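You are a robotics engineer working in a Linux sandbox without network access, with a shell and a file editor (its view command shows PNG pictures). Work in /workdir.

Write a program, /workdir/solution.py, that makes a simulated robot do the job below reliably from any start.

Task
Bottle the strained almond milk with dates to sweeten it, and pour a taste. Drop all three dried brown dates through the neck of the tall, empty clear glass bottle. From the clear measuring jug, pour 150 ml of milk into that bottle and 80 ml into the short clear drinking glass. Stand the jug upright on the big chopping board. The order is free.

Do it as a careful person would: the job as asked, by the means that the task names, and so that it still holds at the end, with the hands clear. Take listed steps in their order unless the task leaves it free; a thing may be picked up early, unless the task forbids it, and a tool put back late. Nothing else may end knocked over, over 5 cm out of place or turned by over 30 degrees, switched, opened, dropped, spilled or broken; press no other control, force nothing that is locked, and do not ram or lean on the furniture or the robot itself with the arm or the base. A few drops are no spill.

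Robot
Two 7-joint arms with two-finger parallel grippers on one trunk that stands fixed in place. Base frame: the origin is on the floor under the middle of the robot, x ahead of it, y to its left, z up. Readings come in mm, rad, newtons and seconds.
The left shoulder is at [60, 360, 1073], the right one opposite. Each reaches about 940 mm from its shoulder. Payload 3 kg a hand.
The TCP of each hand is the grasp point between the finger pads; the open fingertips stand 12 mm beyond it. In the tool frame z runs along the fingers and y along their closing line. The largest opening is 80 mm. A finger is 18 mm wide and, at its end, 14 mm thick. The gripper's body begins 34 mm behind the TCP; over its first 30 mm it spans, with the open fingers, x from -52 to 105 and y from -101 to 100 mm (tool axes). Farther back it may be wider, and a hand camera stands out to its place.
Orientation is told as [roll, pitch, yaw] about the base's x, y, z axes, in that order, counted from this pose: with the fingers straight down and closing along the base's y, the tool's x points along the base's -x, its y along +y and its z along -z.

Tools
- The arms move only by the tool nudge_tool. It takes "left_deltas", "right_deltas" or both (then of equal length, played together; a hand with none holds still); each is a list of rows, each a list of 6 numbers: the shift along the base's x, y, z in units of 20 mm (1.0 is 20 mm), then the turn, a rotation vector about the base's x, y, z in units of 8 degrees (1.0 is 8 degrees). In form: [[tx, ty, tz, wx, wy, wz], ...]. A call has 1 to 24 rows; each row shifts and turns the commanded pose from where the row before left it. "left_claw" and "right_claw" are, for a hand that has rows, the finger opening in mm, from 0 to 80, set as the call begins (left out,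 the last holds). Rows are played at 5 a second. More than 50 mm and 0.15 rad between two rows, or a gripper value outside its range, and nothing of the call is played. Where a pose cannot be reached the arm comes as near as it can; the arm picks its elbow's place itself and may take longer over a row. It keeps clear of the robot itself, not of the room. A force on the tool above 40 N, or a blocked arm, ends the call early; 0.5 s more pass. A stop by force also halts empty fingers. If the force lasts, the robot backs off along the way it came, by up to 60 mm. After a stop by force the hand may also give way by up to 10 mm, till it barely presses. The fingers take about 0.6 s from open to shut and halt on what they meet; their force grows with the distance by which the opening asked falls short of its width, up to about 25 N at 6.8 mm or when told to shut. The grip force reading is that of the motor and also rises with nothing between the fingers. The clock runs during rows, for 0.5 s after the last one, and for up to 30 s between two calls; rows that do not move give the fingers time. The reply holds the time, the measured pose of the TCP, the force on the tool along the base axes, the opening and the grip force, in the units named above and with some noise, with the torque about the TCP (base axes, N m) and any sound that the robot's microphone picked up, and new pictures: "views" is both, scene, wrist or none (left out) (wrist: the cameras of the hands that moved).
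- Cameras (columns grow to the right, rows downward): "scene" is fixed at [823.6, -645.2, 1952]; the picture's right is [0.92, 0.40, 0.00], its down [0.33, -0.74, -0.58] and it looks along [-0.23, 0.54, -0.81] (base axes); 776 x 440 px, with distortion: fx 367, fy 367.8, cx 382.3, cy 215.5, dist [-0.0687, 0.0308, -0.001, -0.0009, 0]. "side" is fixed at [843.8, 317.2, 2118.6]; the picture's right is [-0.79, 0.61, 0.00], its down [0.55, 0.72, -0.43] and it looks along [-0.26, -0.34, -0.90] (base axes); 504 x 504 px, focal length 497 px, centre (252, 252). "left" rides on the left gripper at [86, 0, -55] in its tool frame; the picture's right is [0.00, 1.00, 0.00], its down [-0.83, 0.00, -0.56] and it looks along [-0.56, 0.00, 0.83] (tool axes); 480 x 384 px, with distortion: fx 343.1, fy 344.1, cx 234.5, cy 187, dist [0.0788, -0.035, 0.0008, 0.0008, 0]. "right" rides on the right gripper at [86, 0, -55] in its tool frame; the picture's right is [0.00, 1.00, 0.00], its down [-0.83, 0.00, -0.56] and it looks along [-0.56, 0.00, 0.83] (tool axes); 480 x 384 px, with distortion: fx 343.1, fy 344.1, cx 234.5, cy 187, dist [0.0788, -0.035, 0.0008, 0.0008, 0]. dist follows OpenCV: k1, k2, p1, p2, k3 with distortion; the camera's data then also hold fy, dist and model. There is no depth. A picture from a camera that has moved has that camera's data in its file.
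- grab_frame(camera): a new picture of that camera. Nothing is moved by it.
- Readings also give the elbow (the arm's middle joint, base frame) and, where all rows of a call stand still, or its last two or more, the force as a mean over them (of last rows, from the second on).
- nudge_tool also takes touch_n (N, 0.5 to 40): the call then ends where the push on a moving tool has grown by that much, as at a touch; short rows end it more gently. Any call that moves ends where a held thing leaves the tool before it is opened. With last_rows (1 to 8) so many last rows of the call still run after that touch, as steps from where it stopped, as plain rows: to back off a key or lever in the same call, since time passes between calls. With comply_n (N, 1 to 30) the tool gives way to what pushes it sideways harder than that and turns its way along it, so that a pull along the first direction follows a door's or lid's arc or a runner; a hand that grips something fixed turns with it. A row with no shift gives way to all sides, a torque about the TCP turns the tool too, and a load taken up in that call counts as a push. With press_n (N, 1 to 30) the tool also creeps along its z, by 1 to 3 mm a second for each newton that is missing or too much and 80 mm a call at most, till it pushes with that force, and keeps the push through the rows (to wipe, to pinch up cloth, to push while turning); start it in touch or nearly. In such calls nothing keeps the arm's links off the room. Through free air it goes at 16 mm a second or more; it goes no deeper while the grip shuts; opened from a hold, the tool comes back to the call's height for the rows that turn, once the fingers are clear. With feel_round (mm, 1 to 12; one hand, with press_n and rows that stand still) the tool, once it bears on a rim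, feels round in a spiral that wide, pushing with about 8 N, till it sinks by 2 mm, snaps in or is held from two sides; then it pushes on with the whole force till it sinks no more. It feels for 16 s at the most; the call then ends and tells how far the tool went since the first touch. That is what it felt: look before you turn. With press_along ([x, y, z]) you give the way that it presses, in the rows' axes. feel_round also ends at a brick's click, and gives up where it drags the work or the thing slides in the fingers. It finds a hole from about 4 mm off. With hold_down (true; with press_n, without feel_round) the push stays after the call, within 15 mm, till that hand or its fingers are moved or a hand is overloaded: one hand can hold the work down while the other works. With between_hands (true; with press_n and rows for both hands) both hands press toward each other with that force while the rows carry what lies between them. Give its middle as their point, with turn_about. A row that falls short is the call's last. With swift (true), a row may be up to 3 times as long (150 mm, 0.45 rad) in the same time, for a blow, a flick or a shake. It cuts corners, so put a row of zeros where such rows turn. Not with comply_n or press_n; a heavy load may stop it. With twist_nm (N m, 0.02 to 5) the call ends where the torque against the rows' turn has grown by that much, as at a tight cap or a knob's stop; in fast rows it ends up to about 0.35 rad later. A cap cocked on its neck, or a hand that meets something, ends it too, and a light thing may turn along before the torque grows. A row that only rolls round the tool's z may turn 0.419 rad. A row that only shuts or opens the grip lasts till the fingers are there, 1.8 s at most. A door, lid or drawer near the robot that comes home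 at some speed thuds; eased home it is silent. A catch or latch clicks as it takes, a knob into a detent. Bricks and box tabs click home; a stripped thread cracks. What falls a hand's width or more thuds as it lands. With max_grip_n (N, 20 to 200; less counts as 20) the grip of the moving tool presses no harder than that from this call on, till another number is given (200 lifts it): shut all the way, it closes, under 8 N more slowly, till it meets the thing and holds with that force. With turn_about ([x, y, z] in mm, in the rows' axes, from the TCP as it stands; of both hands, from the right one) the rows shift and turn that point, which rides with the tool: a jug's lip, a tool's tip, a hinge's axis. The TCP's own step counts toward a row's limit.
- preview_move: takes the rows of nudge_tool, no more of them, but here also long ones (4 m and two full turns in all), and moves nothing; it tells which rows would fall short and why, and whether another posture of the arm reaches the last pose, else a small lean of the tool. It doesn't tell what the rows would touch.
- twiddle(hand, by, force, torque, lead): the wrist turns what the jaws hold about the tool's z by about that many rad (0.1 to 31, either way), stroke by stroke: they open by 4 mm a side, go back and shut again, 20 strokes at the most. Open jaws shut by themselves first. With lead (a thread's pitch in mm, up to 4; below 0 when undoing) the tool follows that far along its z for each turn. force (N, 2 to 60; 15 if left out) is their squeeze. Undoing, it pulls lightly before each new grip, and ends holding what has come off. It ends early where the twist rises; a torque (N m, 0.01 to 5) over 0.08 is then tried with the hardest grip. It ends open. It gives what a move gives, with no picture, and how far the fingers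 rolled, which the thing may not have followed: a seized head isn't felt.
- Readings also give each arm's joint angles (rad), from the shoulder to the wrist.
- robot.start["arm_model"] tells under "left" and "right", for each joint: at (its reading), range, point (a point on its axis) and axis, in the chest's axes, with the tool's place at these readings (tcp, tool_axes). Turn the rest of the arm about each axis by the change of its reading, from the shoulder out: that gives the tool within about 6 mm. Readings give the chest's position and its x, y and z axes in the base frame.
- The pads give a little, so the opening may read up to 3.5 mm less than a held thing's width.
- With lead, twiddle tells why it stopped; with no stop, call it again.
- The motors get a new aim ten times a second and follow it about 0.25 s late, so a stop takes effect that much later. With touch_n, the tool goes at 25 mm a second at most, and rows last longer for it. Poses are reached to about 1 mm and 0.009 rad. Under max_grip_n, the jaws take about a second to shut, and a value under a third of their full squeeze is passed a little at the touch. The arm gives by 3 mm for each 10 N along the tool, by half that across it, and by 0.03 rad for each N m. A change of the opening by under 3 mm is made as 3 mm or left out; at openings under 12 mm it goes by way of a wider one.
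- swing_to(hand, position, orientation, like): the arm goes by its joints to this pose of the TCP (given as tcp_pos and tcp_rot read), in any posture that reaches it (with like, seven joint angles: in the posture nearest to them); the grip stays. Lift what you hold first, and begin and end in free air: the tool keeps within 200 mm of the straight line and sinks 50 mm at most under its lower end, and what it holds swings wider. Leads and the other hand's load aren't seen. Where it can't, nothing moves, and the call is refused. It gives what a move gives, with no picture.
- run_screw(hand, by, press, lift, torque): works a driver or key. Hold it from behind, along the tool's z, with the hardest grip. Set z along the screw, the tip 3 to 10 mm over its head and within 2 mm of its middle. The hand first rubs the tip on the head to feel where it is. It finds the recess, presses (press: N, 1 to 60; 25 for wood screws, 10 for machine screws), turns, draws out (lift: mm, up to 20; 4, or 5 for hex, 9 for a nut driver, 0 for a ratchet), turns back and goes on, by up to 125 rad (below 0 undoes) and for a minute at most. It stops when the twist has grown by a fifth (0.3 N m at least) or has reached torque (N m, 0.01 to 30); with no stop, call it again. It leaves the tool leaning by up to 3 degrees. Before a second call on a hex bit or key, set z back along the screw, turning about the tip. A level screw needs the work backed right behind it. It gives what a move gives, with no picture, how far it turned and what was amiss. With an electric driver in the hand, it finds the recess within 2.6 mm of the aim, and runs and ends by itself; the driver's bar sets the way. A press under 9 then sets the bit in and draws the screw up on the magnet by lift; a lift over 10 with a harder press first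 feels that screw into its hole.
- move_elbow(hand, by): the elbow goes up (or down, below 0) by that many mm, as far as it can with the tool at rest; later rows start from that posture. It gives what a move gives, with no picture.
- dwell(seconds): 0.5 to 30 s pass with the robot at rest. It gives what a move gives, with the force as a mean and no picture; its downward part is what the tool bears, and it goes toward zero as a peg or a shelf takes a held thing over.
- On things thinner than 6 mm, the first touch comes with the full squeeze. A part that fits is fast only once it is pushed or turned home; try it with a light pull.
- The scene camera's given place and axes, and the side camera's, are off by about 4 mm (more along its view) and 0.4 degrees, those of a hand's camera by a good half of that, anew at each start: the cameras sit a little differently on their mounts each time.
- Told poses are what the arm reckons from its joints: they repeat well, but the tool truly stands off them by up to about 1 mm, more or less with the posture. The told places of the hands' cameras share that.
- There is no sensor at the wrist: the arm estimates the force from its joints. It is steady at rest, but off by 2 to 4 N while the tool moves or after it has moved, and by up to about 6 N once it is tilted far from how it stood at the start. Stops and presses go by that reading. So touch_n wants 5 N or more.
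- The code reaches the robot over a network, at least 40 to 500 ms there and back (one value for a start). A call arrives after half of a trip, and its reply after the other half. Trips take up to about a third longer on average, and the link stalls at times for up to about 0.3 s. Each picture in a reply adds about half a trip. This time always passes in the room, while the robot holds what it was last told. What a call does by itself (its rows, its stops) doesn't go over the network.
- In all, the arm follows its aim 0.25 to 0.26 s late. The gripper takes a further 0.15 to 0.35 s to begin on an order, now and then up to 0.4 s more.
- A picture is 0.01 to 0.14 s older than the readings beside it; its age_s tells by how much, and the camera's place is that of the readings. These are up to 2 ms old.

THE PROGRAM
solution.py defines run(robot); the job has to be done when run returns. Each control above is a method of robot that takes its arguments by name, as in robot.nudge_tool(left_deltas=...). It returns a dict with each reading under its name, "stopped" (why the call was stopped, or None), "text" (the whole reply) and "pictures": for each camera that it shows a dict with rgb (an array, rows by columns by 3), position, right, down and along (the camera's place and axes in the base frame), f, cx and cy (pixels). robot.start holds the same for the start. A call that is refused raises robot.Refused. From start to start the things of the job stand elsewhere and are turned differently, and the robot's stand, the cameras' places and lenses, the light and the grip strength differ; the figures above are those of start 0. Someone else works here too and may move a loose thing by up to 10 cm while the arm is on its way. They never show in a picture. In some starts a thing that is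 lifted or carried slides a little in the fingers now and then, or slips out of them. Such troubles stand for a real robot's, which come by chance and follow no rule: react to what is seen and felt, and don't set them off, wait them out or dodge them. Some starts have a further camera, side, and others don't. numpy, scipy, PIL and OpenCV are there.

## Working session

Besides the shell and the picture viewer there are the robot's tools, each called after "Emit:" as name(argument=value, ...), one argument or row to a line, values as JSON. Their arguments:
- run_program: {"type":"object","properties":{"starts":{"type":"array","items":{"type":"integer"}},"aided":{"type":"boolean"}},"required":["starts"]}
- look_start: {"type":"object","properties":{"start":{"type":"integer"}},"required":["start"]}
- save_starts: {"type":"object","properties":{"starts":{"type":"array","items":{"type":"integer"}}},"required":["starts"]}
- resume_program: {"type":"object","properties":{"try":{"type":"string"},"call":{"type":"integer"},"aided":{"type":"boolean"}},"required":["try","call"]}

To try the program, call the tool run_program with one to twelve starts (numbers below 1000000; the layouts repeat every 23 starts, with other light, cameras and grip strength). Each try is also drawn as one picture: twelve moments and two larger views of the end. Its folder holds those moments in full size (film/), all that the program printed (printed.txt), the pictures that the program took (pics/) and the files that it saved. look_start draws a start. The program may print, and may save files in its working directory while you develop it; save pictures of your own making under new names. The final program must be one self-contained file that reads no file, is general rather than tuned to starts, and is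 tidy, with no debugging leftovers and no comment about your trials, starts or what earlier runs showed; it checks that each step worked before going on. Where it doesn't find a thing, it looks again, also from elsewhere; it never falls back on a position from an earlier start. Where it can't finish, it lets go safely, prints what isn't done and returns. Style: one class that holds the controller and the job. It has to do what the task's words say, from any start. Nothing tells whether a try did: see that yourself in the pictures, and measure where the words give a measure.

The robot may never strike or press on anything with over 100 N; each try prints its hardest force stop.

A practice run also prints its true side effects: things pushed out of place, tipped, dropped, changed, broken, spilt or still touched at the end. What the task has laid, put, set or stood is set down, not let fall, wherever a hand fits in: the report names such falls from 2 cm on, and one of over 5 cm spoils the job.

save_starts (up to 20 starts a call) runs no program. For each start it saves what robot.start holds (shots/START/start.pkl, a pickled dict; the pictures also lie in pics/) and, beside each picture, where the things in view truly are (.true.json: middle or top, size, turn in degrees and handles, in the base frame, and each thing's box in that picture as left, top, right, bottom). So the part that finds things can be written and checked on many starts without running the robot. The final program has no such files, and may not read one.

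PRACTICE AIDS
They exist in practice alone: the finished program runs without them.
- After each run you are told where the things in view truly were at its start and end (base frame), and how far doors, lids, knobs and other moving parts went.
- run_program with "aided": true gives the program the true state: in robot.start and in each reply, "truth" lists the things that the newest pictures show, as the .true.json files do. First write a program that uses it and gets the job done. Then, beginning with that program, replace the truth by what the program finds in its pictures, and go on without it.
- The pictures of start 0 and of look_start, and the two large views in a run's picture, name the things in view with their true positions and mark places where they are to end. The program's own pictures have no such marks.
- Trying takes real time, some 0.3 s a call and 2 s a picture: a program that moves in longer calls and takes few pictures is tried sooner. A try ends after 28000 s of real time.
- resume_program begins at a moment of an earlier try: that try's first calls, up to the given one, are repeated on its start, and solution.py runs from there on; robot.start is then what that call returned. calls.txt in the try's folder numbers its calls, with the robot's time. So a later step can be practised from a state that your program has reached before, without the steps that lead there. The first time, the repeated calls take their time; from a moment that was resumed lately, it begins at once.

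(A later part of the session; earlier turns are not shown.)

```bash
cd /workdir/dev; cat src/f_look.py src/h_jug.py
```

```text
    # ------------------------------------------------------------------------------ looking

    def view(self, hand, picture):
        """A hand's picture made ready for use; the first ones with open fingers show how its camera sits."""
        if self.width(hand) > 78 and len(self.mounts[hand]) < 9:
            self.mounts[hand].append(mount_of(view_of(picture), self.tcp(hand), self.width(hand))[0])
        return view_of(picture, np.median(self.mounts[hand] or [(0, 0, 0)], 0))

    def photo(self, hand):
        return self.view(hand, self.robot.grab_frame(camera=hand)["pictures"][hand])

    def retire(self, hand):
        """Takes a hand up and out of the other's way."""
        arm = self.arms[hand]
        side = np.sign(arm.shoulder[1])
        rest = tool((400, 380 * side, 1330), 0, 90)[None, None]
        if np.linalg.norm(self.tcp(hand)[:3, 3] - rest[0, 0, :3, 3]) > 10:
            self.rise(hand)
            self.enter(hand, rest, self.plan(hand, rest, tries=20))

    def rise(self, hand):
        """Lifts a hand that is down among the things, as straight up as the arm allows."""
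        lack = HIGH + 45 - self.aim[hand][2, 3]
        if lack > 15 or self.room(hand, self.joints(hand)) < 5:
            inward, extra = grid([0, 30, 60, 100], [0, 40, 90])
            toward = bearing(self.arms[hand].shoulder - self.aim[hand][:3, 3])
            ends = shifted(self.aim[hand], along(toward, inward, max(lack, 10) + extra))
            for _, index, track in self.plan(hand, ends[:, None], inward / 100 + extra / 100, least=-50)[:1]:
                self.follow(hand, ends[index], speed=80)

    def hidden(self, eyes, target, name):
        """Whether some other tall thing stands between each of the eyes and the target."""
        points = target + np.linspace(0, 1, 30)[:, None, None] * (eyes - target)
        blocked = np.zeros(len(eyes), bool)
        for axis, radius, top in self.obstacles([name]):
            apart = np.linalg.norm(points[..., :2] - axis, axis=-1)
            blocked |= ((apart < radius + 30) & (points[..., 2] < top + 15)).any(0)
        return blocked

    def in_sight(self, name, watching, hand, busy):
        """Whether a busy arm leaves the view of a vessel's foot and mouth free, and a jug in it that of the foot."""
        eye = (watching @ CAMERA)[:3, 3]
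        points = between(np.array([self.things[name] + (0, 0, 25), eye, self.mouth(name)]), 12)
        belly = [np.c_[place(np.linalg.inv(self.grip), np.array([[0, 0, 40.0]])), 70]] if hand == self.holder else []
        centres, radii = arm_balls(self.arms[hand], busy, np.vstack([HAND_BALLS] + belly))
        gaps = np.linalg.norm(centres[..., None, :] - points, axis=-1) - radii[:, None]
        return min(gaps[:, :7 + len(HAND_BALLS)].min(), gaps[:, -1, :12].min()) > 15

    def viewpoints(self, hand, target, dips, distances, name, headings, costs, **scene):
        """Poses from which a hand's camera faces a point, and their ranking; the first values are preferred."""
        heading, dip, distance = grid(headings, dips, distances)
        paths = viewpoint(target, heading, dip, distance)[:, None]
        foot = self.things.get(name, np.asarray(target, float))
        cost = (np.repeat(costs, len(dips) * len(distances))
                + np.abs(dip - dips[0]) / 25 + np.abs(distance - distances[0]) / 120
                + 3 * self.hidden((paths[:, 0] @ CAMERA)[:, :3, 3], foot, name))
        return paths, self.plan(hand, paths, cost, tries=4, least=15, **scene)

    def look_from(self, hand, paths, ranking):
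        """A picture from the best of the viewpoints, or None where the arm gets to none of them."""
        self.rise(hand)
        if self.enter(hand, paths, ranking) is None:
            return None
        if self.width(hand) < 75:
            self.fingers(hand, 80)
        return self.photo(hand)

    def look_at(self, hand, target, dips, distances, name=None, aside=0.0):
        """A picture of a point from the hand's own side, or from so many degrees round from there."""
        turns = np.arange(-90, 91, 15)
        headings = bearing(target - self.arms[hand].shoulder) + aside + turns
        return self.look_from(hand, *self.viewpoints(hand, target, dips, distances, name, headings, np.abs(turns) / 40))

    def make_way(self, hand, busy):
        """Retires a hand that is in the way of the other arm's coming postures."""
        if self.gap_along(hand, self.joints(hand), busy) < 30:
            self.retire(hand)

    def gap_along(self, hand, joints, busy):
        """Room between this arm at the joints and the other arm at all of its busy postures."""
        centres, radii = arm_balls(self.arms[OTHER[hand]], busy, self.carried(OTHER[hand]))
        return self.gap_to_arm(OTHER[hand], centres, radii, joints).min()

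    def nearest_hands(self, point):
        """The empty hands, the one with the nearer shoulder first."""
        return sorted((hand for hand in HANDS if hand != self.holder and not self.holds_date(hand)),
                      key=lambda hand: np.linalg.norm(self.arms[hand].shoulder - point))

    def look_down(self, target, name=None, aside=0.0):
        """Pictures (one, or none where no hand gets there) of a place on the worktop from well above it."""
        for hand in self.nearest_hands(target):
            view = self.look_at(hand, np.r_[target[:2], BOARD + 30], (62, 52), (450, 520), name, aside)
            if view is not None:
                return [view]
        return []

    # ------------------------------------------------------------------------------ knowing where things are

    def survey(self):
        """Looks over the worktop and finds the board, the tall things and the dates."""
        pictures = self.robot.start["pictures"]
        scene, views = view_of(pictures["scene"]), [self.view(hand, pictures[hand]) for hand in HANDS]
        for places in (((780, 170, 0), (530, 190, -35)), ((700, 330, -30), (650, 60, 30))):
            for side in (1, -1):
                for x, y, aside in places:
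                    views += self.look_down(np.array([x, side * y, BOARD]), aside=side * aside)
            self.board, quality = find_board(views + [scene])
            if quality > 0.8:
                break
        else:
            raise RuntimeError("the chopping board is not to be seen")
        funnel = find_funnel(views + [scene])
        for name in ("bottle", "jug", "glass"):
            self.locate(name, views)
        if funnel is not None:
            self.things["funnel"] = funnel
        self.dates = self.dates_in(views)

    def ground(self, points):
        """The height of the board or the table under each of the points."""
        local = (points[..., :2] - self.board[:2, 3]) @ self.board[:2, :2]
        return np.where((np.abs(local) < BOARD_SIZE / 2).all(-1), BOARD, TABLE)

    def spots(self, name, reach):
        """Places at which a vessel may stand: clear of the others, and within reach of where it was last."""
        xy = np.transpose(grid(np.arange(300, 1050, 7), np.arange(-500, 500, 7)))
        if name in self.things:
            xy = xy[np.linalg.norm(xy - self.things[name][:2], axis=1) < reach]
        for other in set(RINGS) - self.lost - {name, "jug" if self.holder else name}:
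            xy = xy[np.linalg.norm(xy - self.things[other][:2], axis=1) > HULL[other][0][0] + 20]
        return np.c_[xy, self.ground(xy)]

    def locate(self, name, views=()):
        """Finds a lost vessel, with pictures from more and more places until two of them agree on it."""
        views, spots, foot = list(views), self.spots(name, 270), self.things.get(name)
        for attempt, aside in enumerate((0, 45, 0, -45, 20, 0, -20, 60, 0)):
            if name in self.lost and views:
                foot, heading, fits = find_vessel(views, name, spots)
                if max(fits) > 0.46 and sum(fit > 0.36 for fit in fits) > 1:
                    self.note(name, foot, heading)
            if name not in self.lost:
                return
            if attempt % 3 == 2:
                foot = spots[self.random.integers(len(spots))]
            for view in self.look_down(foot, name, aside):
                views.append(view)
                if find_vessel([view], name, foot[None])[2][0] < 0.25:
                    spots = spots[np.linalg.norm(spots - foot, axis=1) > 15]
        raise RuntimeError(f"the {name} is not to be seen standing anywhere")

    def note(self, name, foot, heading):
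        self.things[name] = foot
        self.lost.discard(name)
        if name == "jug":
            self.jug_heading = heading

    def confirm(self, name, view):
        """Brings a vessel's place up to date from a picture; tells whether it stands as it was believed to."""
        if view is None:
            return False
        old, facing = self.things[name], self.jug_heading
        foot, heading, (here,) = find_vessel([view], name, old[None], facing)
        *elsewhere, (there,) = find_vessel([view], name, self.spots(name, 135), facing)
        if here > max(0.3, 0.75 * there):
            sight = old - view.eye
            if -sight[2] < np.linalg.norm(sight[:2]):
                # From low down, only a sideways shift can be measured well.
                side = along(bearing(sight) + 90)
                shift, _ = climb(lambda rows: likeness(view, name, pose(old + rows * side, heading))
                                 - 0.003 * rows[:, 0] ** 2, [0], [3])
                foot = old + shift * side
            self.note(name, foot, heading)
            return np.linalg.norm(foot - old) < 7 and abs(wrap(heading - facing)) < 10
        if there > 0.46:
            self.note(name, *elsewhere)
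        else:
            self.lost.add(name)
        return False

    def dates_in(self, views):
        """The missing dates as far as two pictures agree on them, the surest first."""
        found = np.vstack([np.zeros((0, 5))] + [
            find_dates(view, np.r_[self.board[:2, 3], level + DATE_MIDDLE], 420, 1.4)
            for view in views for level in (BOARD, TABLE)])
        found = found[(found[:, 2] == self.ground(found) + DATE_MIDDLE)
                      & (np.linalg.norm(found[:, :2] - self.things["bottle"][:2], axis=1) > 55)]
        together = np.linalg.norm(found[:, None, :2] - found[:, :2], axis=-1) < 10
        support = np.where(together.sum(1) > 1, together @ (7 - found[:, 4]) - found[:, 4], -np.inf)
        return list(found[peaks(support, found[:, :2], 18, DATES - self.dropped)])

    # ------------------------------------------------------------------------------ taking the jug

    def mouth(self, name):
        return self.things[name] + (0, 0, HULL[name][-1][1])

    def standing_jug(self):
        return pose(self.things["jug"], self.jug_heading)

    def approach(self, hand, grasp):
        """Ways from over the jug down to the grasps: a high pose, a close one and the grasp."""
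        close = grasp @ pose((0, 0, -45))
        top = shifted(close, along(bearing(self.arms[hand].shoulder - close[..., :3, 3]), 15, 60))
        return np.stack([top, close, grasp], -3)

    def take_jug(self, hands):
        """Gets the jug by its handle into one of the hands, turning it first where the handle is out of reach."""
        grips = tool(HANDLE, 0, [75, 80, 70])
        for _ in range(10):
            self.locate("jug")
            for hand in hands:
                self.rise(hand)
                paths = self.approach(hand, self.standing_jug() @ grips)
                lifted = shifted(paths[:, 2:], along(bearing(self.arms[hand].shoulder - self.things["jug"]), 20, 110))
                ranking = self.plan(hand, np.concatenate([paths, lifted], 1), [0, 0.5, 0.3], tries=16,
                                    floor=LOW, ignore=["jug"], other=False)
                if ranking:
                    break
            else:
                self.turn_jug(self.nearest_hands(self.things["jug"])[0])
                continue
            self.make_way(OTHER[hand], ranking[0][2])
            index = self.enter(hand, paths, ranking)
            if index is not None and self.grasp_jug(hand, grips[index], 56, (18, 26)) and self.lift_jug():
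                return True
        return False

    def grasp_jug(self, hand, grip, opening, widths):
        """From the high pose, looks at the jug once more, goes down and shuts the fingers on it."""
        if self.width(hand) < 75:
            self.fingers(hand, 80)
        if not self.confirm("jug", self.photo(hand)):
            return False
        path = self.approach(hand, self.standing_jug() @ grip)
        if self.follow(hand, path[1], **{hand + "_claw": opening}) and self.follow(hand, path[2], touch_n=12):
            if widths[0] < self.fingers(hand, 0, max_grip_n=200) < widths[1]:
                self.holder, self.grip = hand, grip
                return True
        self.let_go(hand, opening)
        return False

    def let_go(self, hand, opening):
        """Opens the fingers, draws the hand back from the jug and sees where that stands now."""
        self.fingers(hand, opening)
        self.holder = None
        self.follow(hand, self.approach(hand, self.aim[hand])[1::-1], speed=60)
        self.fingers(hand, 80)
        self.confirm("jug", self.photo(hand))

    def note_jug_below(self):
        """Believes the jug to stand straight under the place at which it was held."""
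        held = self.aim[self.holder] @ np.linalg.inv(self.grip)
        self.note("jug", np.r_[held[:2, 3], self.ground(held[:3, 3])], bearing(held[:3, 0]))

    def release_jug(self, opening):
        """Lets go of the jug where it has come to stand."""
        self.note_jug_below()
        self.let_go(self.holder, opening)

    def lift_jug(self):
        """Raises the jug clear of the low things; where it slips out, the hand lets go."""
        hand = self.holder
        inward = bearing(self.arms[hand].shoulder - self.things["jug"])
        lifted = shifted(self.aim[hand], [(0, 0, 30), along(inward, 15, LOW + 25 - self.things["jug"][2])])
        if self.follow(hand, lifted[0], speed=25) and self.follow(hand, lifted[1], speed=50) and self.holds_jug():
            return True
        if self.holds_jug():
            self.follow(hand, self.standing_jug() @ self.grip, touch_n=8)
        self.let_go(hand, 56)
        return False

    def holds_jug(self):
        return self.holder is not None and self.width(self.holder) > 16

    def turn_jug(self, hand):
        """Pinches the jug's wall and turns the jug just off the table, so that its handle comes nearer."""
        jug, shoulder = self.things["jug"], self.arms[hand].shoulder
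        inward = bearing(shoulder - jug)
        draw = self.random
        count = 1200
        side = draw.choice([-1, 1], count)
        grips = (pose(yaw=draw.choice([-1, 1], count) * draw.uniform(30, 140, count))
                 @ tool(PINCH, 90 * side, draw.uniform(58, 122, count), WALL_SLOPE * side))
        shift = along(inward + draw.uniform(-40, 40, count), draw.choice([0, 0, 40, 80], count), 0)
< truncated lines 285-341 >
...ead the held jug through the keys."""
        poses = jug_poses(between(keys, 24 // (len(keys) - 1))) @ self.grip
        shift, turn = difference(poses[:-1], poses[1:])
        rows = np.c_[shift / 20, np.degrees(turn) / 8].tolist()
        return "fall short" not in self.robot.preview_move(**{self.holder + "_deltas": rows})["text"]

    def carry(self, keys, speed=100.0, spin=25.0, **options):
        """Leads the held jug from where it is through the keys."""
        keys = np.vstack([self.jug_key(), keys])
        keys[0, 3] = keys[1, 3] + wrap(keys[0, 3] - keys[1, 3])
        way = [key for a, b in zip(keys, keys[1:])
               for key in between(np.array([a, b]), int(np.abs(b - a)[3:].max() / 10) + 1)[1:]]
        poses = jug_poses(np.array(way)) @ self.grip
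        return self.holds_jug() and self.follow(self.holder, poses, speed, spin, **options)

    def stand_jug(self, taker, aside):
        """Sets the jug on a free part of the board; with a taker, so that this hand can take its handle."""
        hand = self.holder
        spots, headings, costs = self.standing_places(hand, taker, self.bare_board(aside))
        if not len(spots):
            return False
        ends = np.zeros((len(spots), 3, 5))
        ends[..., :3] = (spots + along(headings, SPOUT[0], SPOUT[2]))[:, None]
        ends[:, 0, 2], ends[:, 1, 2] = CARRY, LOW + 20 + SPOUT[2]
        ends[..., 3] = headings[:, None]
        self.retire(OTHER[hand])
        for _, keys, _ in self.plan_carry(ends, costs, BOARD - 20)[:8]:
            if not self.reachable(keys):
                continue
            if not self.carry(np.vstack([keys[1:-1], keys[-1] + (0, 0, 15, 0, 0)])):
                return False
            self.carry(keys[-1] - (0, 0, 2, 0, 0), speed=12, touch_n=7)
            self.release_jug(56)
            return True
        return False

    def bare_board(self, aside):
        """The cells of the map at which the free hand sees the board with nothing on it."""
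        cells = map_points(BOARD)
        view = self.look_at(OTHER[self.holder], self.board[:3, 3], (68, 58, 48), (480, 540), aside=aside)
        if view is None:
            return np.zeros(MAP_SHAPE, bool)
        bare = ndimage.median_filter(wooden(view, 0.28) > 0, 7) & (self.ground(cells) == BOARD)
        for name in AMOUNTS:
            bare &= np.linalg.norm(cells[..., :2] - self.things[name][:2], axis=-1) > HULL[name][0][0]
        return bare

    def standing_places(self, hand, taker, bare):
        """Places and headings of the jug on the bare board, and their costs."""
        clear = ndimage.distance_transform_edt(bare) * MAP_STEP
        cells = np.argwhere(clear > 72)
        cells = cells[self.random.integers(len(cells), size=1500)] if len(cells) else cells
        spots = np.c_[MAP_ORIGIN + MAP_STEP * cells, np.full(len(cells), BOARD)]
        headings = self.random.uniform(-180, 180, len(spots))
        costs = np.maximum(110 - clear[tuple(cells.T)], 0) / 20
        costs += np.linalg.norm(spots - self.board[:3, 3], axis=1) / 100
        for user in {hand, taker or hand}:
            wrist = (pose(spots, headings) @ tool(HANDLE, 0, 75) @ pose((0, 0, -210)))[:, :3, 3]
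            costs += np.maximum(np.linalg.norm(wrist - self.arms[user].shoulder, axis=1) - 700, 0) / 15

        def lacking(point, offset, needed):
            """How much too near a point is to the place that lies so far ahead of the jug's middle."""
            return np.maximum(needed - np.linalg.norm((spots + along(headings, offset) - point)[:, :2], axis=1), 0)

        costs += sum(lacking(self.things["bottle"], offset, 150) for offset in (0, -100, -170)) / 20
        for date in self.dates:
            # Each date needs room for the hand, and less of it for the forearm.
            shoulder = min((arm.shoulder for arm in self.arms.values()), key=lambda at: np.linalg.norm(at - date[:3]))
            forearm = date[:3] + along(bearing(shoulder - date[:3]), 200)
            costs += (lacking(date[:3], 0, 190) + lacking(date[:3], -85, 140)) / 8 + lacking(forearm, 0, 130) / 40
        best = np.argsort(costs + self.random.uniform(0, 1.5, len(costs)))[:90]
        return spots[best], headings[best], costs[best]

    # ------------------------------------------------------------------------------ pouring

    def pour_key(self, name, heading, tilt):
        """The jug with its spout over a vessel, and its belly clear of the low things."""
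        belly = SPOUT[2] * np.cos(np.radians(tilt)) - 22 * np.sin(np.radians(tilt))
        x, y, z = self.mouth(name) + along(heading, -SHORT[name], OVER)
        return np.array([x, y, max(z, LOW + 10 + belly), heading, tilt])

    def waiting_key(self, name, heading):
        """The jug beside a vessel, ready to come over it."""
        x, y, z = self.mouth(name) + along(heading, -45, 28)
        return np.array([x, y, max(z, CARRY - 50), heading, FIRST_TILT - 2])

    def bring_jug(self, name):
        """Brings the jug up to a vessel, with the other hand watching from the side.

        Returns the jug's heading and the watcher's first picture, which is None where this hand can't pour there.
        """
        watcher = OTHER[self.holder]
        self.confirm(name, self.look_at(watcher, self.mouth(name) - (0, 0, 70), (58, 45, 32), (320, 400, 480), name))
        headings = np.arange(0, 360, 15.0)
        ends = [[self.waiting_key(name, heading), self.pour_key(name, heading, self.dry_tilt()),
                 self.pour_key(name, heading, 82)] for heading in headings]
        height, dips, distances = WATCH[name]
        across = np.r_[25:180:15, -25:-180:-15]
        costs = ((np.abs(across) - 95) / 45) ** 2
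        if name in self.poured:
            costs += self.random.uniform(0, 3, len(costs))
        options = {}
        for cost, keys, joints in self.plan_carry(np.array(ends), np.zeros(len(headings))):
            heading = keys[-1, 3]
            if heading not in options and len(options) < 8:
                paths, ranking = self.viewpoints(watcher, self.things[name] + (0, 0, height), dips, distances, name,
                                                 heading + across, costs, other=False)
                ranking = [entry for entry in ranking[:100] if self.gap_along(watcher, entry[2][0], joints[-5:]) > 30
                           and self.in_sight(name, paths[entry[1], 0], self.holder, joints[-5:])]
                options[heading] = (cost + (ranking[0][0] if ranking else np.inf), keys, joints, paths, ranking)
        for cost, keys, joints, paths, ranking in sorted(options.values(), key=lambda option: option[0]):
            self.make_way(watcher, joints)
            if ranking and self.reachable(keys):
                return keys[-1, 3], self.look_from(watcher, paths, ranking) if self.carry(keys[1:4]) else None
        return None, None

    def refit_jug(self, watching, least):
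        """Sees whether the jug has slid in the fingers, and if both cameras agree, takes that into the grip."""
        jug = self.aim[self.holder] @ np.linalg.inv(self.grip)
        for second_look in (False, True):
            views = [watching] + [self.photo(hand) for hand in HANDS if second_look]
            change, fit = find_held_jug(views, jug)
            if fit < 0.15 * len(views) or np.linalg.norm(change / (2, 2, 1)) < least:
                return
        self.grip = np.linalg.inv(slid(change[None])[0]) @ self.grip

    def dry_tilt(self):
        """A tilt at which nothing runs out yet."""
        return tilt_for(self.most_milk + 70)

    def pour(self, name):
        """Brings the spout over a vessel and pours what it lacks, if the vessel stands where it was believed to."""
        self.locate(name)
        heading, view = self.bring_jug(name)
        if not self.holds_jug() or not self.confirm(name, view):
            return
        self.refit_jug(view, 2)
        waiting = self.waiting_key(name, heading)
        if self.carry(self.pour_key(name, heading, self.dry_tilt()), speed=60, spin=8):
            view = self.photo(OTHER[self.holder])
            if self.confirm(name, view):
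                self.meter(name, heading, view)
                self.carry(self.pour_key(name, heading, max(self.jug_key()[4] - 10, FIRST_TILT)), spin=12)
        if self.holds_jug():
            self.carry(waiting)

    def read_depth(self, name, view, empty, most):
        """The depth of the milk in a vessel: 0 while none shows, None where the picture doesn't tell."""
        walls, expected = walls_of(view, name, self.things[name]), INSIDE[name][1]
        floor = milk_floor(walls, empty, expected)
        if floor is not None:
            self.seen_floor = floor
        if self.seen_floor is not None:
            return milk_depth(walls, empty, self.seen_floor, most)
        depth = milk_depth(walls, empty, np.full(walls.shape[2], expected), most)
        return depth if depth and depth > 11 else 0

    def tilt_jug(self, name, heading, tilt, spin):
        """Turns the jug about its spout over a vessel, or waits a moment where it has that tilt already."""
        if abs(tilt - self.jug_key()[4]) > 0.1:
            return self.carry(self.pour_key(name, heading, tilt), speed=30, spin=spin)
        self.state = self.robot.dwell(seconds=0.5)
        return self.holds_jug()

    def meter(self, name, heading, view):
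        """Tilts the jug by small steps, and back, until the watcher sees the vessel's amount at rest in it.

        How much the jug holds isn't known, so many guesses of it run alongside, and the one that explains
        the latest depths best sets the next step.
        """
        goal, per_mm, standing = AMOUNTS[name], INSIDE[name][2], pose(self.things[name])[None]
        empty, first_likeness = walls_of(view, name, self.things[name]), likeness(view, name, standing)[0]
        self.seen_floor, left, amount, rests = None, self.most_milk, 0.0, 0
        if name in self.poured:
            empty = np.zeros_like(empty)
            amount = per_mm * (self.read_depth(name, view, empty, 50) or 0)
            if not amount:
                return
        guesses = guesses_of(left, amount)
        for _ in range(45):
            tilt, began, lack = self.jug_key()[4], self.state["time_s"], goal - amount
            if rests >= 3 and lack < 0.9 * per_mm + 1 or left < -15:
                break
            # Near the goal the jug tips back, and three pictures are taken while the milk comes to rest.
            rests = rests + 1 if 0 < rests < 3 or lack < 0.8 * per_mm + 0.6 * max(left - capacity(tilt), 0) else 0
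            excess = -80 if rests else min(lack + 1, 0.45 * lack + 8, 43)
            if not self.tilt_jug(name, heading, tilt if rests > 1 else tilt_for(left - excess), 8 if rests else 2.5):
                break
            view = self.photo(OTHER[self.holder])
            if likeness(view, name, standing)[0] < 0.4 * first_likeness:
                break
            if not rests:
                self.refit_jug(view, 3.5)
            drain(guesses, tilt, self.state["time_s"] - began - 0.6)
            drain(guesses, self.jug_key()[4], 0.6)
            depth = self.read_depth(name, view, empty, guesses.poured[guesses.misfit.argmin()] / per_mm + 22)
            if depth is not None and depth * per_mm > amount - 35:
                weigh(guesses, depth, per_mm, 3 if rests else 1)
            best = guesses.misfit.argmin()
            left, amount = guesses.left[best], guesses.poured[best]
            if depth or name in self.poured:
                self.poured[name] = amount
            if depth and rests > 1 and depth * per_mm > 0.93 * goal:
                self.served.add(name)
        self.most_milk = min(self.most_milk, left + 30)

    # ------------------------------------------------------------------------------ the whole job

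    def serve_milk(self):
        """Pours both amounts and stands the jug on the board, where the other hand takes over if it has to."""
        taker = None
        for _ in range(5):
            if not self.take_jug([taker, OTHER[taker]] if taker else self.nearest_hands(self.things["jug"])):
                raise RuntimeError("the jug can't be taken by its handle")
            for name in [*AMOUNTS] * 2:
                if self.holds_jug() and name not in self.served:
                    self.pour(name)
            finished = len(self.poured) == len(AMOUNTS)
            taker = OTHER[self.holder] if self.holds_jug() and not finished else None
            self.put_jug_down(taker)
            self.locate("jug")
            self.stood = self.things["jug"][2] == BOARD
            if finished and self.stood:
                return
        raise RuntimeError("the milk can't be served")

    def put_jug_down(self, taker=None):
        """Empties the hand: the jug goes on the board, else back to where it was taken from."""
        for aside in (0, 40, -40):
            if self.holds_jug() and self.stand_jug(taker, aside):
                return
        if self.holds_jug():
            home = np.r_[place(self.standing_jug(), SPOUT[None])[0], self.jug_heading, 0]
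            ends = np.array([[np.r_[home[:2], CARRY, home[3:]], home + (0, 0, 15, 0, 0)]])
            for _, keys, joints in self.plan_carry(ends, np.zeros(1), TABLE - 20)[:1]:
                self.make_way(OTHER[self.holder], joints)
                if self.carry(keys[1:]):
                    self.carry(keys[-1] - (0, 0, 17, 0, 0), speed=12, touch_n=7)
                    return self.release_jug(56)
            if self.holds_jug():
                raise RuntimeError("there is no way to set the jug down")
        self.note_jug_below()
        self.fingers(self.holder, 80)
        self.holder = None
        self.lost.add("jug")

    def clear_hands(self):
        if self.holder:
            self.put_jug_down()
        for hand in HANDS:
            self.retire(hand)

    def run(self):
        for steps in ((self.survey, self.serve_milk, self.bottle_dates), (self.clear_hands,)):
            try:
                for step in steps:
                    step()
            except Exception as trouble:
                print("Trouble:", trouble)
        self.report()

    def report(self):
        missing = [f"{DATES - self.dropped} of the dates not seen to arrive in the bottle"] * (self.dropped < DATES)
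        missing += [f"{goal:.0f} ml not seen in the {name}, which holds about {self.poured.get(name, 0):.0f}"
                    for name, goal in AMOUNTS.items() if name not in self.served or self.poured[name] > 1.1 * goal]
        missing += ["the jug is not standing on the board"] * (not self.stood)
        if missing:
            print("Not done:", "; ".join(missing))
        else:
            print("Done: the dates and about {bottle:.0f} ml are in the bottle, about {glass:.0f} ml in the glass,"
                  " and the jug stands on the board.".format(**self.poured))


def run(robot):
    Job(robot).run()
```

Emit:
run_program(
  starts=[115,116,117,118,119,121,122,127,129,130,132,143],
)

```text
start 115: the program ran to its end; ended at 225 s after 159 calls; force stops 0; side effects: none; picture: runs/034_start115/film.png
truly, at the start (base frame, mm): dried date middle [700.0, -199.0, 928.0], turned 90.0 degrees; glass bottle middle [589.0, 28.0, 1038.0], turned 90.0 degrees; dried date middle [792.0, -198.0, 927.0], turned 91.0 degrees; dried date middle [759.0, -71.0, 928.0], turned 90.0 degrees; measuring jug middle [793.0, 223.0, 972.0], turned -160.0 degrees; drinking glass middle [544.0, 203.0, 955.0], turned -172.0 degrees; big chopping board middle [708.0, -117.0, 910.0], turned 90.0 degrees
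truly, at the end (base frame, mm): dried date middle [601.0, 4.0, 935.0], turned -137.0 degrees; glass bottle middle [589.0, 28.0, 1038.0], turned 90.0 degrees; dried date middle [573.0, 18.0, 938.0], turned -150.0 degrees; dried date middle [576.0, 48.0, 938.0], turned -117.0 degrees; measuring jug middle [529.0, -102.0, 992.0], turned -164.0 degrees; drinking glass middle [544.0, 203.0, 955.0], turned -172.0 degrees; big chopping board middle [708.0, -117.0, 910.0], turned 90.0 degrees; almond jar lid middle [530.0, 640.0, 1034.0], turned 90.0 degrees; funnel middle [555.0, 368.0, 962.0], turned 90.0 degrees
truly, parts that move: hanging ring turns from -80 (shut) to 80 (open) degrees: -0 at the start, -0 to -0 on the way, -0 at the end
Done: the dates and about 147 ml are in the bottle, about 78 ml in the glass, and the jug stands on the board.

start 116: the program ran to its end; ended at 228 s after 157 calls; force stops 0; side effects: none; picture: runs/034_start116/film.png
truly, at the start (base frame, mm): dried date middle [700.0, -199.0, 928.0], turned 90.0 degrees; glass bottle middle [589.0, 28.0, 1038.0], turned 90.0 degrees; dried date middle [792.0, -198.0, 927.0], turned 91.0 degrees; dried date middle [759.0, -71.0, 928.0], turned 90.0 degrees; measuring jug middle [746.0, 205.0, 972.0], turned 163.0 degrees; drinking glass middle [514.0, 200.0, 955.0], turned -32.0 degrees; big chopping board middle [708.0, -117.0, 910.0], turned 90.0 degrees
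truly, at the end (base frame, mm): dried date middle [611.0, 44.0, 938.0], turned 126.0 degrees; glass bottle middle [589.0, 28.0, 1038.0], turned 90.0 degrees; dried date middle [586.0, 50.0, 938.0], turned -105.0 degrees; dried date middle [579.0, 7.0, 938.0], turned 149.0 degrees; measuring jug middle [525.0, -89.0, 992.0], turned 166.0 degrees; drinking glass middle [514.0, 200.0, 955.0], turned -32.0 degrees; big chopping board middle [708.0, -117.0, 910.0], turned 90.0 degrees; almond jar lid middle [530.0, 640.0, 1034.0], turned 90.0 degrees; funnel middle [555.0, 368.0, 962.0], turned 90.0 degrees
truly, parts that move: hanging ring turns from -80 (shut) to 80 (open) degrees: -0 at the start, -0 to -0 on the way, -0 at the end; second peninsula chest drawer slides from 0 (shut) to 475 (open) mm: 0 at the start, 0 to 0 on the way, 0 at the end
Done: the dates and about 147 ml are in the bottle, about 81 ml in the glass, and the jug stands on the board.

start 117: the program ran to its end; ended at 226 s after 163 calls; force stops 0; side effects: none; picture: runs/034_start117/film.png
truly, at the start (base frame, mm): dried date middle [696.0, -285.0, 928.0], turned 88.0 degrees; glass bottle middle [592.0, -55.0, 1038.0], turned 88.0 degrees; dried date middle [787.0, -288.0, 927.0], turned 89.0 degrees; dried date middle [759.0, -160.0, 928.0], turned 89.0 degrees; measuring jug middle [721.0, 190.0, 972.0], turned 90.0 degrees; drinking glass middle [586.0, 187.0, 955.0], turned 110.0 degrees; big chopping board middle [706.0, -204.0, 910.0], turned 89.0 degrees
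truly, at the end (base frame, mm): dried date middle [596.0, -25.0, 938.0], turned 11.0 degrees; glass bottle middle [592.0, -55.0, 1038.0], turned 88.0 degrees; dried date middle [598.0, -71.0, 938.0], turned -151.0 degrees; dried date middle [611.0, -47.0, 938.0], turned -147.0 degrees; measuring jug middle [537.0, -207.0, 992.0], turned -180.0 degrees; drinking glass middle [586.0, 187.0, 955.0], turned 110.0 degrees; big chopping board middle [706.0, -204.0, 910.0], turned 89.0 degrees; almond jar lid middle [530.0, 590.0, 1034.0], turned 90.0 degrees; funnel middle [555.0, 318.0, 962.0], turned 90.0 degrees; almond jar middle [530.0, 590.0, 969.0], turned 90.0 degrees
truly, parts that move: hanging ring turns from -80 (shut) to 80 (open) degrees: -0 at the start, -0 to -0 on the way, -0 at the end
Done: the dates and about 147 ml are in the bottle, about 80 ml in the glass, and the jug stands on the board.

start 118: the program ran to its end; ended at 256 s after 162 calls; force stops 0; side effects: none; picture: runs/034_start118/film.png
truly, at the start (base frame, mm): dried date middle [700.0, -199.0, 928.0], turned 90.0 degrees; glass bottle middle [589.0, 28.0, 1038.0], turned 90.0 degrees; dried date middle [792.0, -198.0, 927.0], turned 91.0 degrees; dried date middle [759.0, -71.0, 928.0], turned 90.0 degrees; measuring jug middle [764.0, 212.0, 972.0], turned -172.0 degrees; drinking glass middle [585.0, 216.0, 955.0], turned 23.0 degrees; big chopping board middle [708.0, -117.0, 910.0], turned 90.0 degrees
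truly, at the end (base frame, mm): dried date middle [572.0, 19.0, 935.0], turned -12.0 degrees; glass bottle middle [589.0, 28.0, 1038.0], turned 90.0 degrees; dried date middle [596.0, 7.0, 938.0], turned -122.0 degrees; dried date middle [590.0, 32.0, 939.0], turned 177.0 degrees; measuring jug middle [523.0, -82.0, 992.0], turned 167.0 degrees; drinking glass middle [585.0, 216.0, 955.0], turned 23.0 degrees; big chopping board middle [708.0, -117.0, 910.0], turned 90.0 degrees; almond jar lid middle [530.0, 640.0, 1034.0], turned 90.0 degrees; funnel middle [555.0, 368.0, 962.0], turned 90.0 degrees
truly, parts that move: hanging ring turns from -80 (shut) to 80 (open) degrees: -0 at the start, -0 to -0 on the way, -0 at the end
Done: the dates and about 154 ml are in the bottle, about 81 ml in the glass, and the jug stands on the board.

start 119: the program ran to its end; ended at 255 s after 161 calls; force stops 0; side effects: none; picture: runs/034_start119/film.png
truly, at the start (base frame, mm): dried date middle [700.0, -249.0, 928.0], turned 90.0 degrees; glass bottle middle [589.0, -22.0, 1038.0], turned 90.0 degrees; dried date middle [792.0, -248.0, 927.0], turned 91.0 degrees; dried date middle [759.0, -121.0, 928.0], turned 90.0 degrees; measuring jug middle [761.0, 148.0, 972.0], turned -177.0 degrees; drinking glass middle [616.0, 141.0, 955.0], turned -5.0 degrees; big chopping board middle [708.0, -167.0, 910.0], turned 90.0 degrees
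truly, at the end (base frame, mm): dried date middle [586.0, 6.0, 938.0], turned 177.0 degrees; glass bottle middle [589.0, -22.0, 1038.0], turned 90.0 degrees; dried date middle [571.0, -17.0, 938.0], turned -50.0 degrees; dried date middle [574.0, -45.0, 939.0], turned -29.0 degrees; measuring jug middle [541.0, -153.0, 992.0], turned -149.0 degrees; drinking glass middle [616.0, 141.0, 955.0], turned -5.0 degrees; big chopping board middle [708.0, -167.0, 910.0], turned 90.0 degrees; almond jar lid middle [530.0, 590.0, 1034.0], turned 90.0 degrees; funnel middle [555.0, 318.0, 962.0], turned 90.0 degrees; almond jar middle [530.0, 590.0, 969.0], turned 90.0 degrees
truly, parts that move: hanging ring turns from -80 (shut) to 80 (open) degrees: -0 at the start, -0 to 2.3 on the way, 2.3 at the end
Done: the dates and about 149 ml are in the bottle, about 78 ml in the glass, and the jug stands on the board.

start 121: the program ran to its end; ended at 284 s after 156 calls; force stops 0; side effects: none; picture: runs/034_start121/film.png
truly, at the start (base frame, mm): dried date middle [750.0, -199.0, 928.0], turned 90.0 degrees; glass bottle middle [639.0, 28.0, 1038.0], turned 90.0 degrees; dried date middle [842.0, -198.0, 927.0], turned 91.0 degrees; dried date middle [809.0, -71.0, 928.0], turned 90.0 degrees; measuring jug middle [873.0, 208.0, 972.0], turned 179.0 degrees; drinking glass middle [644.0, 222.0, 955.0], turned 123.0 degrees; big chopping board middle [758.0, -117.0, 910.0], turned 90.0 degrees
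truly, at the end (base frame, mm): dried date middle [623.0, 13.0, 939.0], turned -95.0 degrees; glass bottle middle [639.0, 28.0, 1038.0], turned 90.0 degrees; dried date middle [661.0, 40.0, 938.0], turned -48.0 degrees; dried date middle [621.0, 44.0, 938.0], turned -125.0 degrees; measuring jug middle [577.0, -111.0, 992.0], turned -174.0 degrees; drinking glass middle [644.0, 222.0, 955.0], turned 123.0 degrees; big chopping board middle [758.0, -117.0, 910.0], turned 90.0 degrees; almond jar lid middle [580.0, 640.0, 1034.0], turned 90.0 degrees; funnel middle [605.0, 368.0, 962.0], turned 90.0 degrees
truly, parts that move: hanging ring turns from -80 (shut) to 80 (open) degrees: -0 at the start, -0.6 to -0 on the way, -0.6 at the end
Done: the dates and about 155 ml are in the bottle, about 78 ml in the glass, and the jug stands on the board.

start 122: the program ran to its end; ended at 213 s after 158 calls; force stops 0; side effects: none; picture: runs/034_start122/film.png
truly, at the start (base frame, mm): dried date middle [743.0, -234.0, 928.0], turned 104.0 degrees; glass bottle middle [578.0, -42.0, 1038.0], turned 104.0 degrees; dried date middle [831.0, -211.0, 927.0], turned 105.0 degrees; dried date middle [768.0, -96.0, 928.0], turned 105.0 degrees; measuring jug middle [771.0, 240.0, 972.0], turned 90.0 degrees; drinking glass middle [545.0, 230.0, 955.0], turned -161.0 degrees; big chopping board middle [730.0, -153.0, 910.0], turned 105.0 degrees
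truly, at the end (base frame, mm): dried date middle [566.0, -34.0, 938.0], turned 17.0 degrees; glass bottle middle [578.0, -42.0, 1038.0], turned 104.0 degrees; dried date middle [579.0, -61.0, 937.0], turned 42.0 degrees; dried date middle [602.0, -37.0, 938.0], turned -100.0 degrees; measuring jug middle [823.0, 29.0, 992.0], turned 150.0 degrees; drinking glass middle [545.0, 230.0, 955.0], turned -161.0 degrees; big chopping board middle [730.0, -153.0, 910.0], turned 105.0 degrees; almond jar lid middle [580.0, 640.0, 1034.0], turned 90.0 degrees; funnel middle [605.0, 368.0, 962.0], turned 90.0 degrees
truly, parts that move: hanging ring turns from -80 (shut) to 80 (open) degrees: -0 at the start, -0 to -0 on the way, -0 at the end
Done: the dates and about 148 ml are in the bottle, about 78 ml in the glass, and the jug stands on the board.

start 127: the program ran to its end; ended at 255 s after 182 calls; force stops 0; side effects: none; picture: runs/034_start127/film.png
truly, at the start (base frame, mm): dried date middle [700.0, -199.0, 928.0], turned 90.0 degrees; glass bottle middle [589.0, 28.0, 1038.0], turned 90.0 degrees; dried date middle [792.0, -198.0, 927.0], turned 91.0 degrees; dried date middle [759.0, -71.0, 928.0], turned 90.0 degrees; measuring jug middle [912.0, 225.0, 972.0], turned 79.0 degrees; drinking glass middle [602.0, 170.0, 955.0], turned -90.0 degrees; big chopping board middle [708.0, -117.0, 910.0], turned 90.0 degrees
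truly, at the end (base frame, mm): dried date middle [610.0, 42.0, 938.0], turned 143.0 degrees; glass bottle middle [589.0, 28.0, 1038.0], turned 90.0 degrees; dried date middle [608.0, 16.0, 938.0], turned -165.0 degrees; dried date middle [573.0, 48.0, 938.0], turned -121.0 degrees; measuring jug middle [536.0, -117.0, 992.0], turned -158.0 degrees; drinking glass middle [602.0, 170.0, 955.0], turned -90.0 degrees; big chopping board middle [708.0, -117.0, 910.0], turned 90.0 degrees; almond jar lid middle [530.0, 640.0, 1034.0], turned 90.0 degrees; funnel middle [555.0, 368.0, 962.0], turned 90.0 degrees
truly, parts that move: hanging ring turns from -80 (shut) to 80 (open) degrees: -0 at the start, -0 to 3.5 on the way, 3.5 at the end; kitchen scale tare button slides from 0 (shut) to 2 (open) mm: -0 at the start, -0 to -0 on the way, -0 at the end
Done: the dates and about 147 ml are in the bottle, about 80 ml in the glass, and the jug stands on the board.

start 129: the program ran to its end; ended at 277 s after 176 calls; force stops 0; side effects: none; picture: runs/034_start129/film.png
truly, at the start (base frame, mm): dried date middle [726.0, -198.0, 928.0], turned 92.0 degrees; glass bottle middle [606.0, 25.0, 1038.0], turned 92.0 degrees; dried date middle [817.0, -194.0, 927.0], turned 93.0 degrees; dried date middle [779.0, -68.0, 928.0], turned 93.0 degrees; measuring jug middle [818.0, 216.0, 972.0], turned -6.0 degrees; drinking glass middle [667.0, 182.0, 955.0], turned 94.0 degrees; big chopping board middle [730.0, -116.0, 910.0], turned 93.0 degrees
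truly, at the end (base frame, mm): dried date middle [610.0, 19.0, 935.0], turned -126.0 degrees; glass bottle middle [606.0, 25.0, 1038.0], turned 92.0 degrees; dried date middle [608.0, 53.0, 937.0], turned -172.0 degrees; dried date middle [629.0, 13.0, 938.0], turned -139.0 degrees; measuring jug middle [547.0, -109.0, 992.0], turned -170.0 degrees; drinking glass middle [667.0, 182.0, 955.0], turned 94.0 degrees; big chopping board middle [730.0, -116.0, 910.0], turned 93.0 degrees; almond jar lid middle [530.0, 640.0, 1034.0], turned 90.0 degrees; funnel middle [555.0, 368.0, 962.0], turned 90.0 degrees
truly, parts that move: hanging ring turns from -80 (shut) to 80 (open) degrees: -0 at the start, -0 to 1 on the way, 1 at the end
Done: the dates and about 156 ml are in the bottle, about 79 ml in the glass, and the jug stands on the board.

start 130: the program ran to its end; ended at 294 s after 175 calls; force stops 0; side effects: none; picture: runs/034_start130/film.png
truly, at the start (base frame, mm): dried date middle [750.0, -149.0, 928.0], turned 90.0 degrees; glass bottle middle [639.0, 78.0, 1038.0], turned 90.0 degrees; dried date middle [842.0, -148.0, 927.0], turned 91.0 degrees; dried date middle [809.0, -21.0, 928.0], turned 90.0 degrees; measuring jug middle [872.0, 264.0, 972.0], turned -23.0 degrees; drinking glass middle [670.0, 233.0, 955.0], turned 77.0 degrees; big chopping board middle [758.0, -67.0, 910.0], turned 90.0 degrees
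truly, at the end (base frame, mm): dried date middle [631.0, 91.0, 938.0], turned 143.0 degrees; glass bottle middle [639.0, 78.0, 1038.0], turned 90.0 degrees; dried date middle [635.0, 58.0, 938.0], turned -140.0 degrees; dried date middle [667.0, 66.0, 938.0], turned -105.0 degrees; measuring jug middle [574.0, -49.0, 992.0], turned 176.0 degrees; drinking glass middle [670.0, 233.0, 955.0], turned 77.0 degrees; big chopping board middle [758.0, -67.0, 910.0], turned 90.0 degrees; funnel middle [605.0, 418.0, 962.0], turned 90.0 degrees
truly, parts that move: hanging ring turns from -80 (shut) to 80 (open) degrees: -0 at the start, -0 to -0 on the way, -0 at the end
Done: the dates and about 147 ml are in the bottle, about 80 ml in the glass, and the jug stands on the board.

start 132: the program ran to its end; ended at 254 s after 181 calls; force stops 0; side effects: none; picture: runs/034_start132/film.png
truly, at the start (base frame, mm): dried date middle [700.0, -249.0, 928.0], turned 90.0 degrees; glass bottle middle [589.0, -22.0, 1038.0], turned 90.0 degrees; dried date middle [792.0, -248.0, 927.0], turned 91.0 degrees; dried date middle [759.0, -121.0, 928.0], turned 90.0 degrees; measuring jug middle [870.0, 165.0, 972.0], turned -99.0 degrees; drinking glass middle [530.0, 146.0, 955.0], turned 70.0 degrees; big chopping board middle [708.0, -167.0, 910.0], turned 90.0 degrees
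truly, at the end (base frame, mm): dried date middle [604.0, -4.0, 938.0], turned 108.0 degrees; glass bottle middle [589.0, -22.0, 1038.0], turned 90.0 degrees; dried date middle [588.0, -13.0, 943.0], turned 8.0 degrees; dried date middle [602.0, -37.0, 938.0], turned -69.0 degrees; measuring jug middle [532.0, -148.0, 992.0], turned -179.0 degrees; drinking glass middle [530.0, 146.0, 955.0], turned 70.0 degrees; big chopping board middle [708.0, -167.0, 910.0], turned 90.0 degrees; almond jar lid middle [530.0, 590.0, 1034.0], turned 90.0 degrees; funnel middle [555.0, 318.0, 962.0], turned 90.0 degrees; almond jar middle [530.0, 590.0, 969.0], turned 90.0 degrees
truly, parts that move: hanging ring turns from -80 (shut) to 80 (open) degrees: -0 at the start, -0 to -0 on the way, -0 at the end; kitchen scale tare button slides from 0 (shut) to 2 (open) mm: -0 at the start, -0 to -0 on the way, -0 at the end
Done: the dates and about 147 ml are in the bottle, about 80 ml in the glass, and the jug stands on the board.

start 143: the program ran to its end; ended at 298 s after 205 calls; force stops 0; side effects: none; picture: runs/034_start143/film.png
truly, at the start (base frame, mm): dried date middle [552.0, -21.0, 928.0], turned -86.0 degrees; glass bottle middle [679.0, -239.0, 1038.0], turned -86.0 degrees; dried date middle [461.0, -28.0, 927.0], turned -85.0 degrees; dried date middle [503.0, -152.0, 928.0], turned -85.0 degrees; measuring jug middle [701.0, 254.0, 972.0], turned -21.0 degrees; drinking glass middle [382.0, 275.0, 955.0], turned -114.0 degrees; big chopping board middle [550.0, -103.0, 910.0], turned -85.0 degrees
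truly, at the end (base frame, mm): dried date middle [698.0, -246.0, 935.0], turned 118.0 degrees; glass bottle middle [679.0, -239.0, 1038.0], turned -86.0 degrees; dried date middle [664.0, -246.0, 937.0], turned 58.0 degrees; dried date middle [678.0, -215.0, 938.0], turned -175.0 degrees; measuring jug middle [711.0, -80.0, 992.0], turned 135.0 degrees; drinking glass middle [382.0, 275.0, 955.0], turned -114.0 degrees; big chopping board middle [550.0, -103.0, 910.0], turned -85.0 degrees; funnel middle [405.0, 418.0, 962.0], turned 90.0 degrees; blender cup middle [631.0, -466.0, 984.0], turned 90.0 degrees; almond jar lid middle [380.0, 690.0, 1034.0], turned 90.0 degrees; cream bowl middle [580.0, 455.0, 932.0], turned 90.0 degrees
truly, parts that move: hanging ring turns from -80 (shut) to 80 (open) degrees: -0 at the start, -0 to -0 on the way, -0 at the end
Done: the dates and about 151 ml are in the bottle, about 79 ml in the glass, and the jug stands on the board.
```

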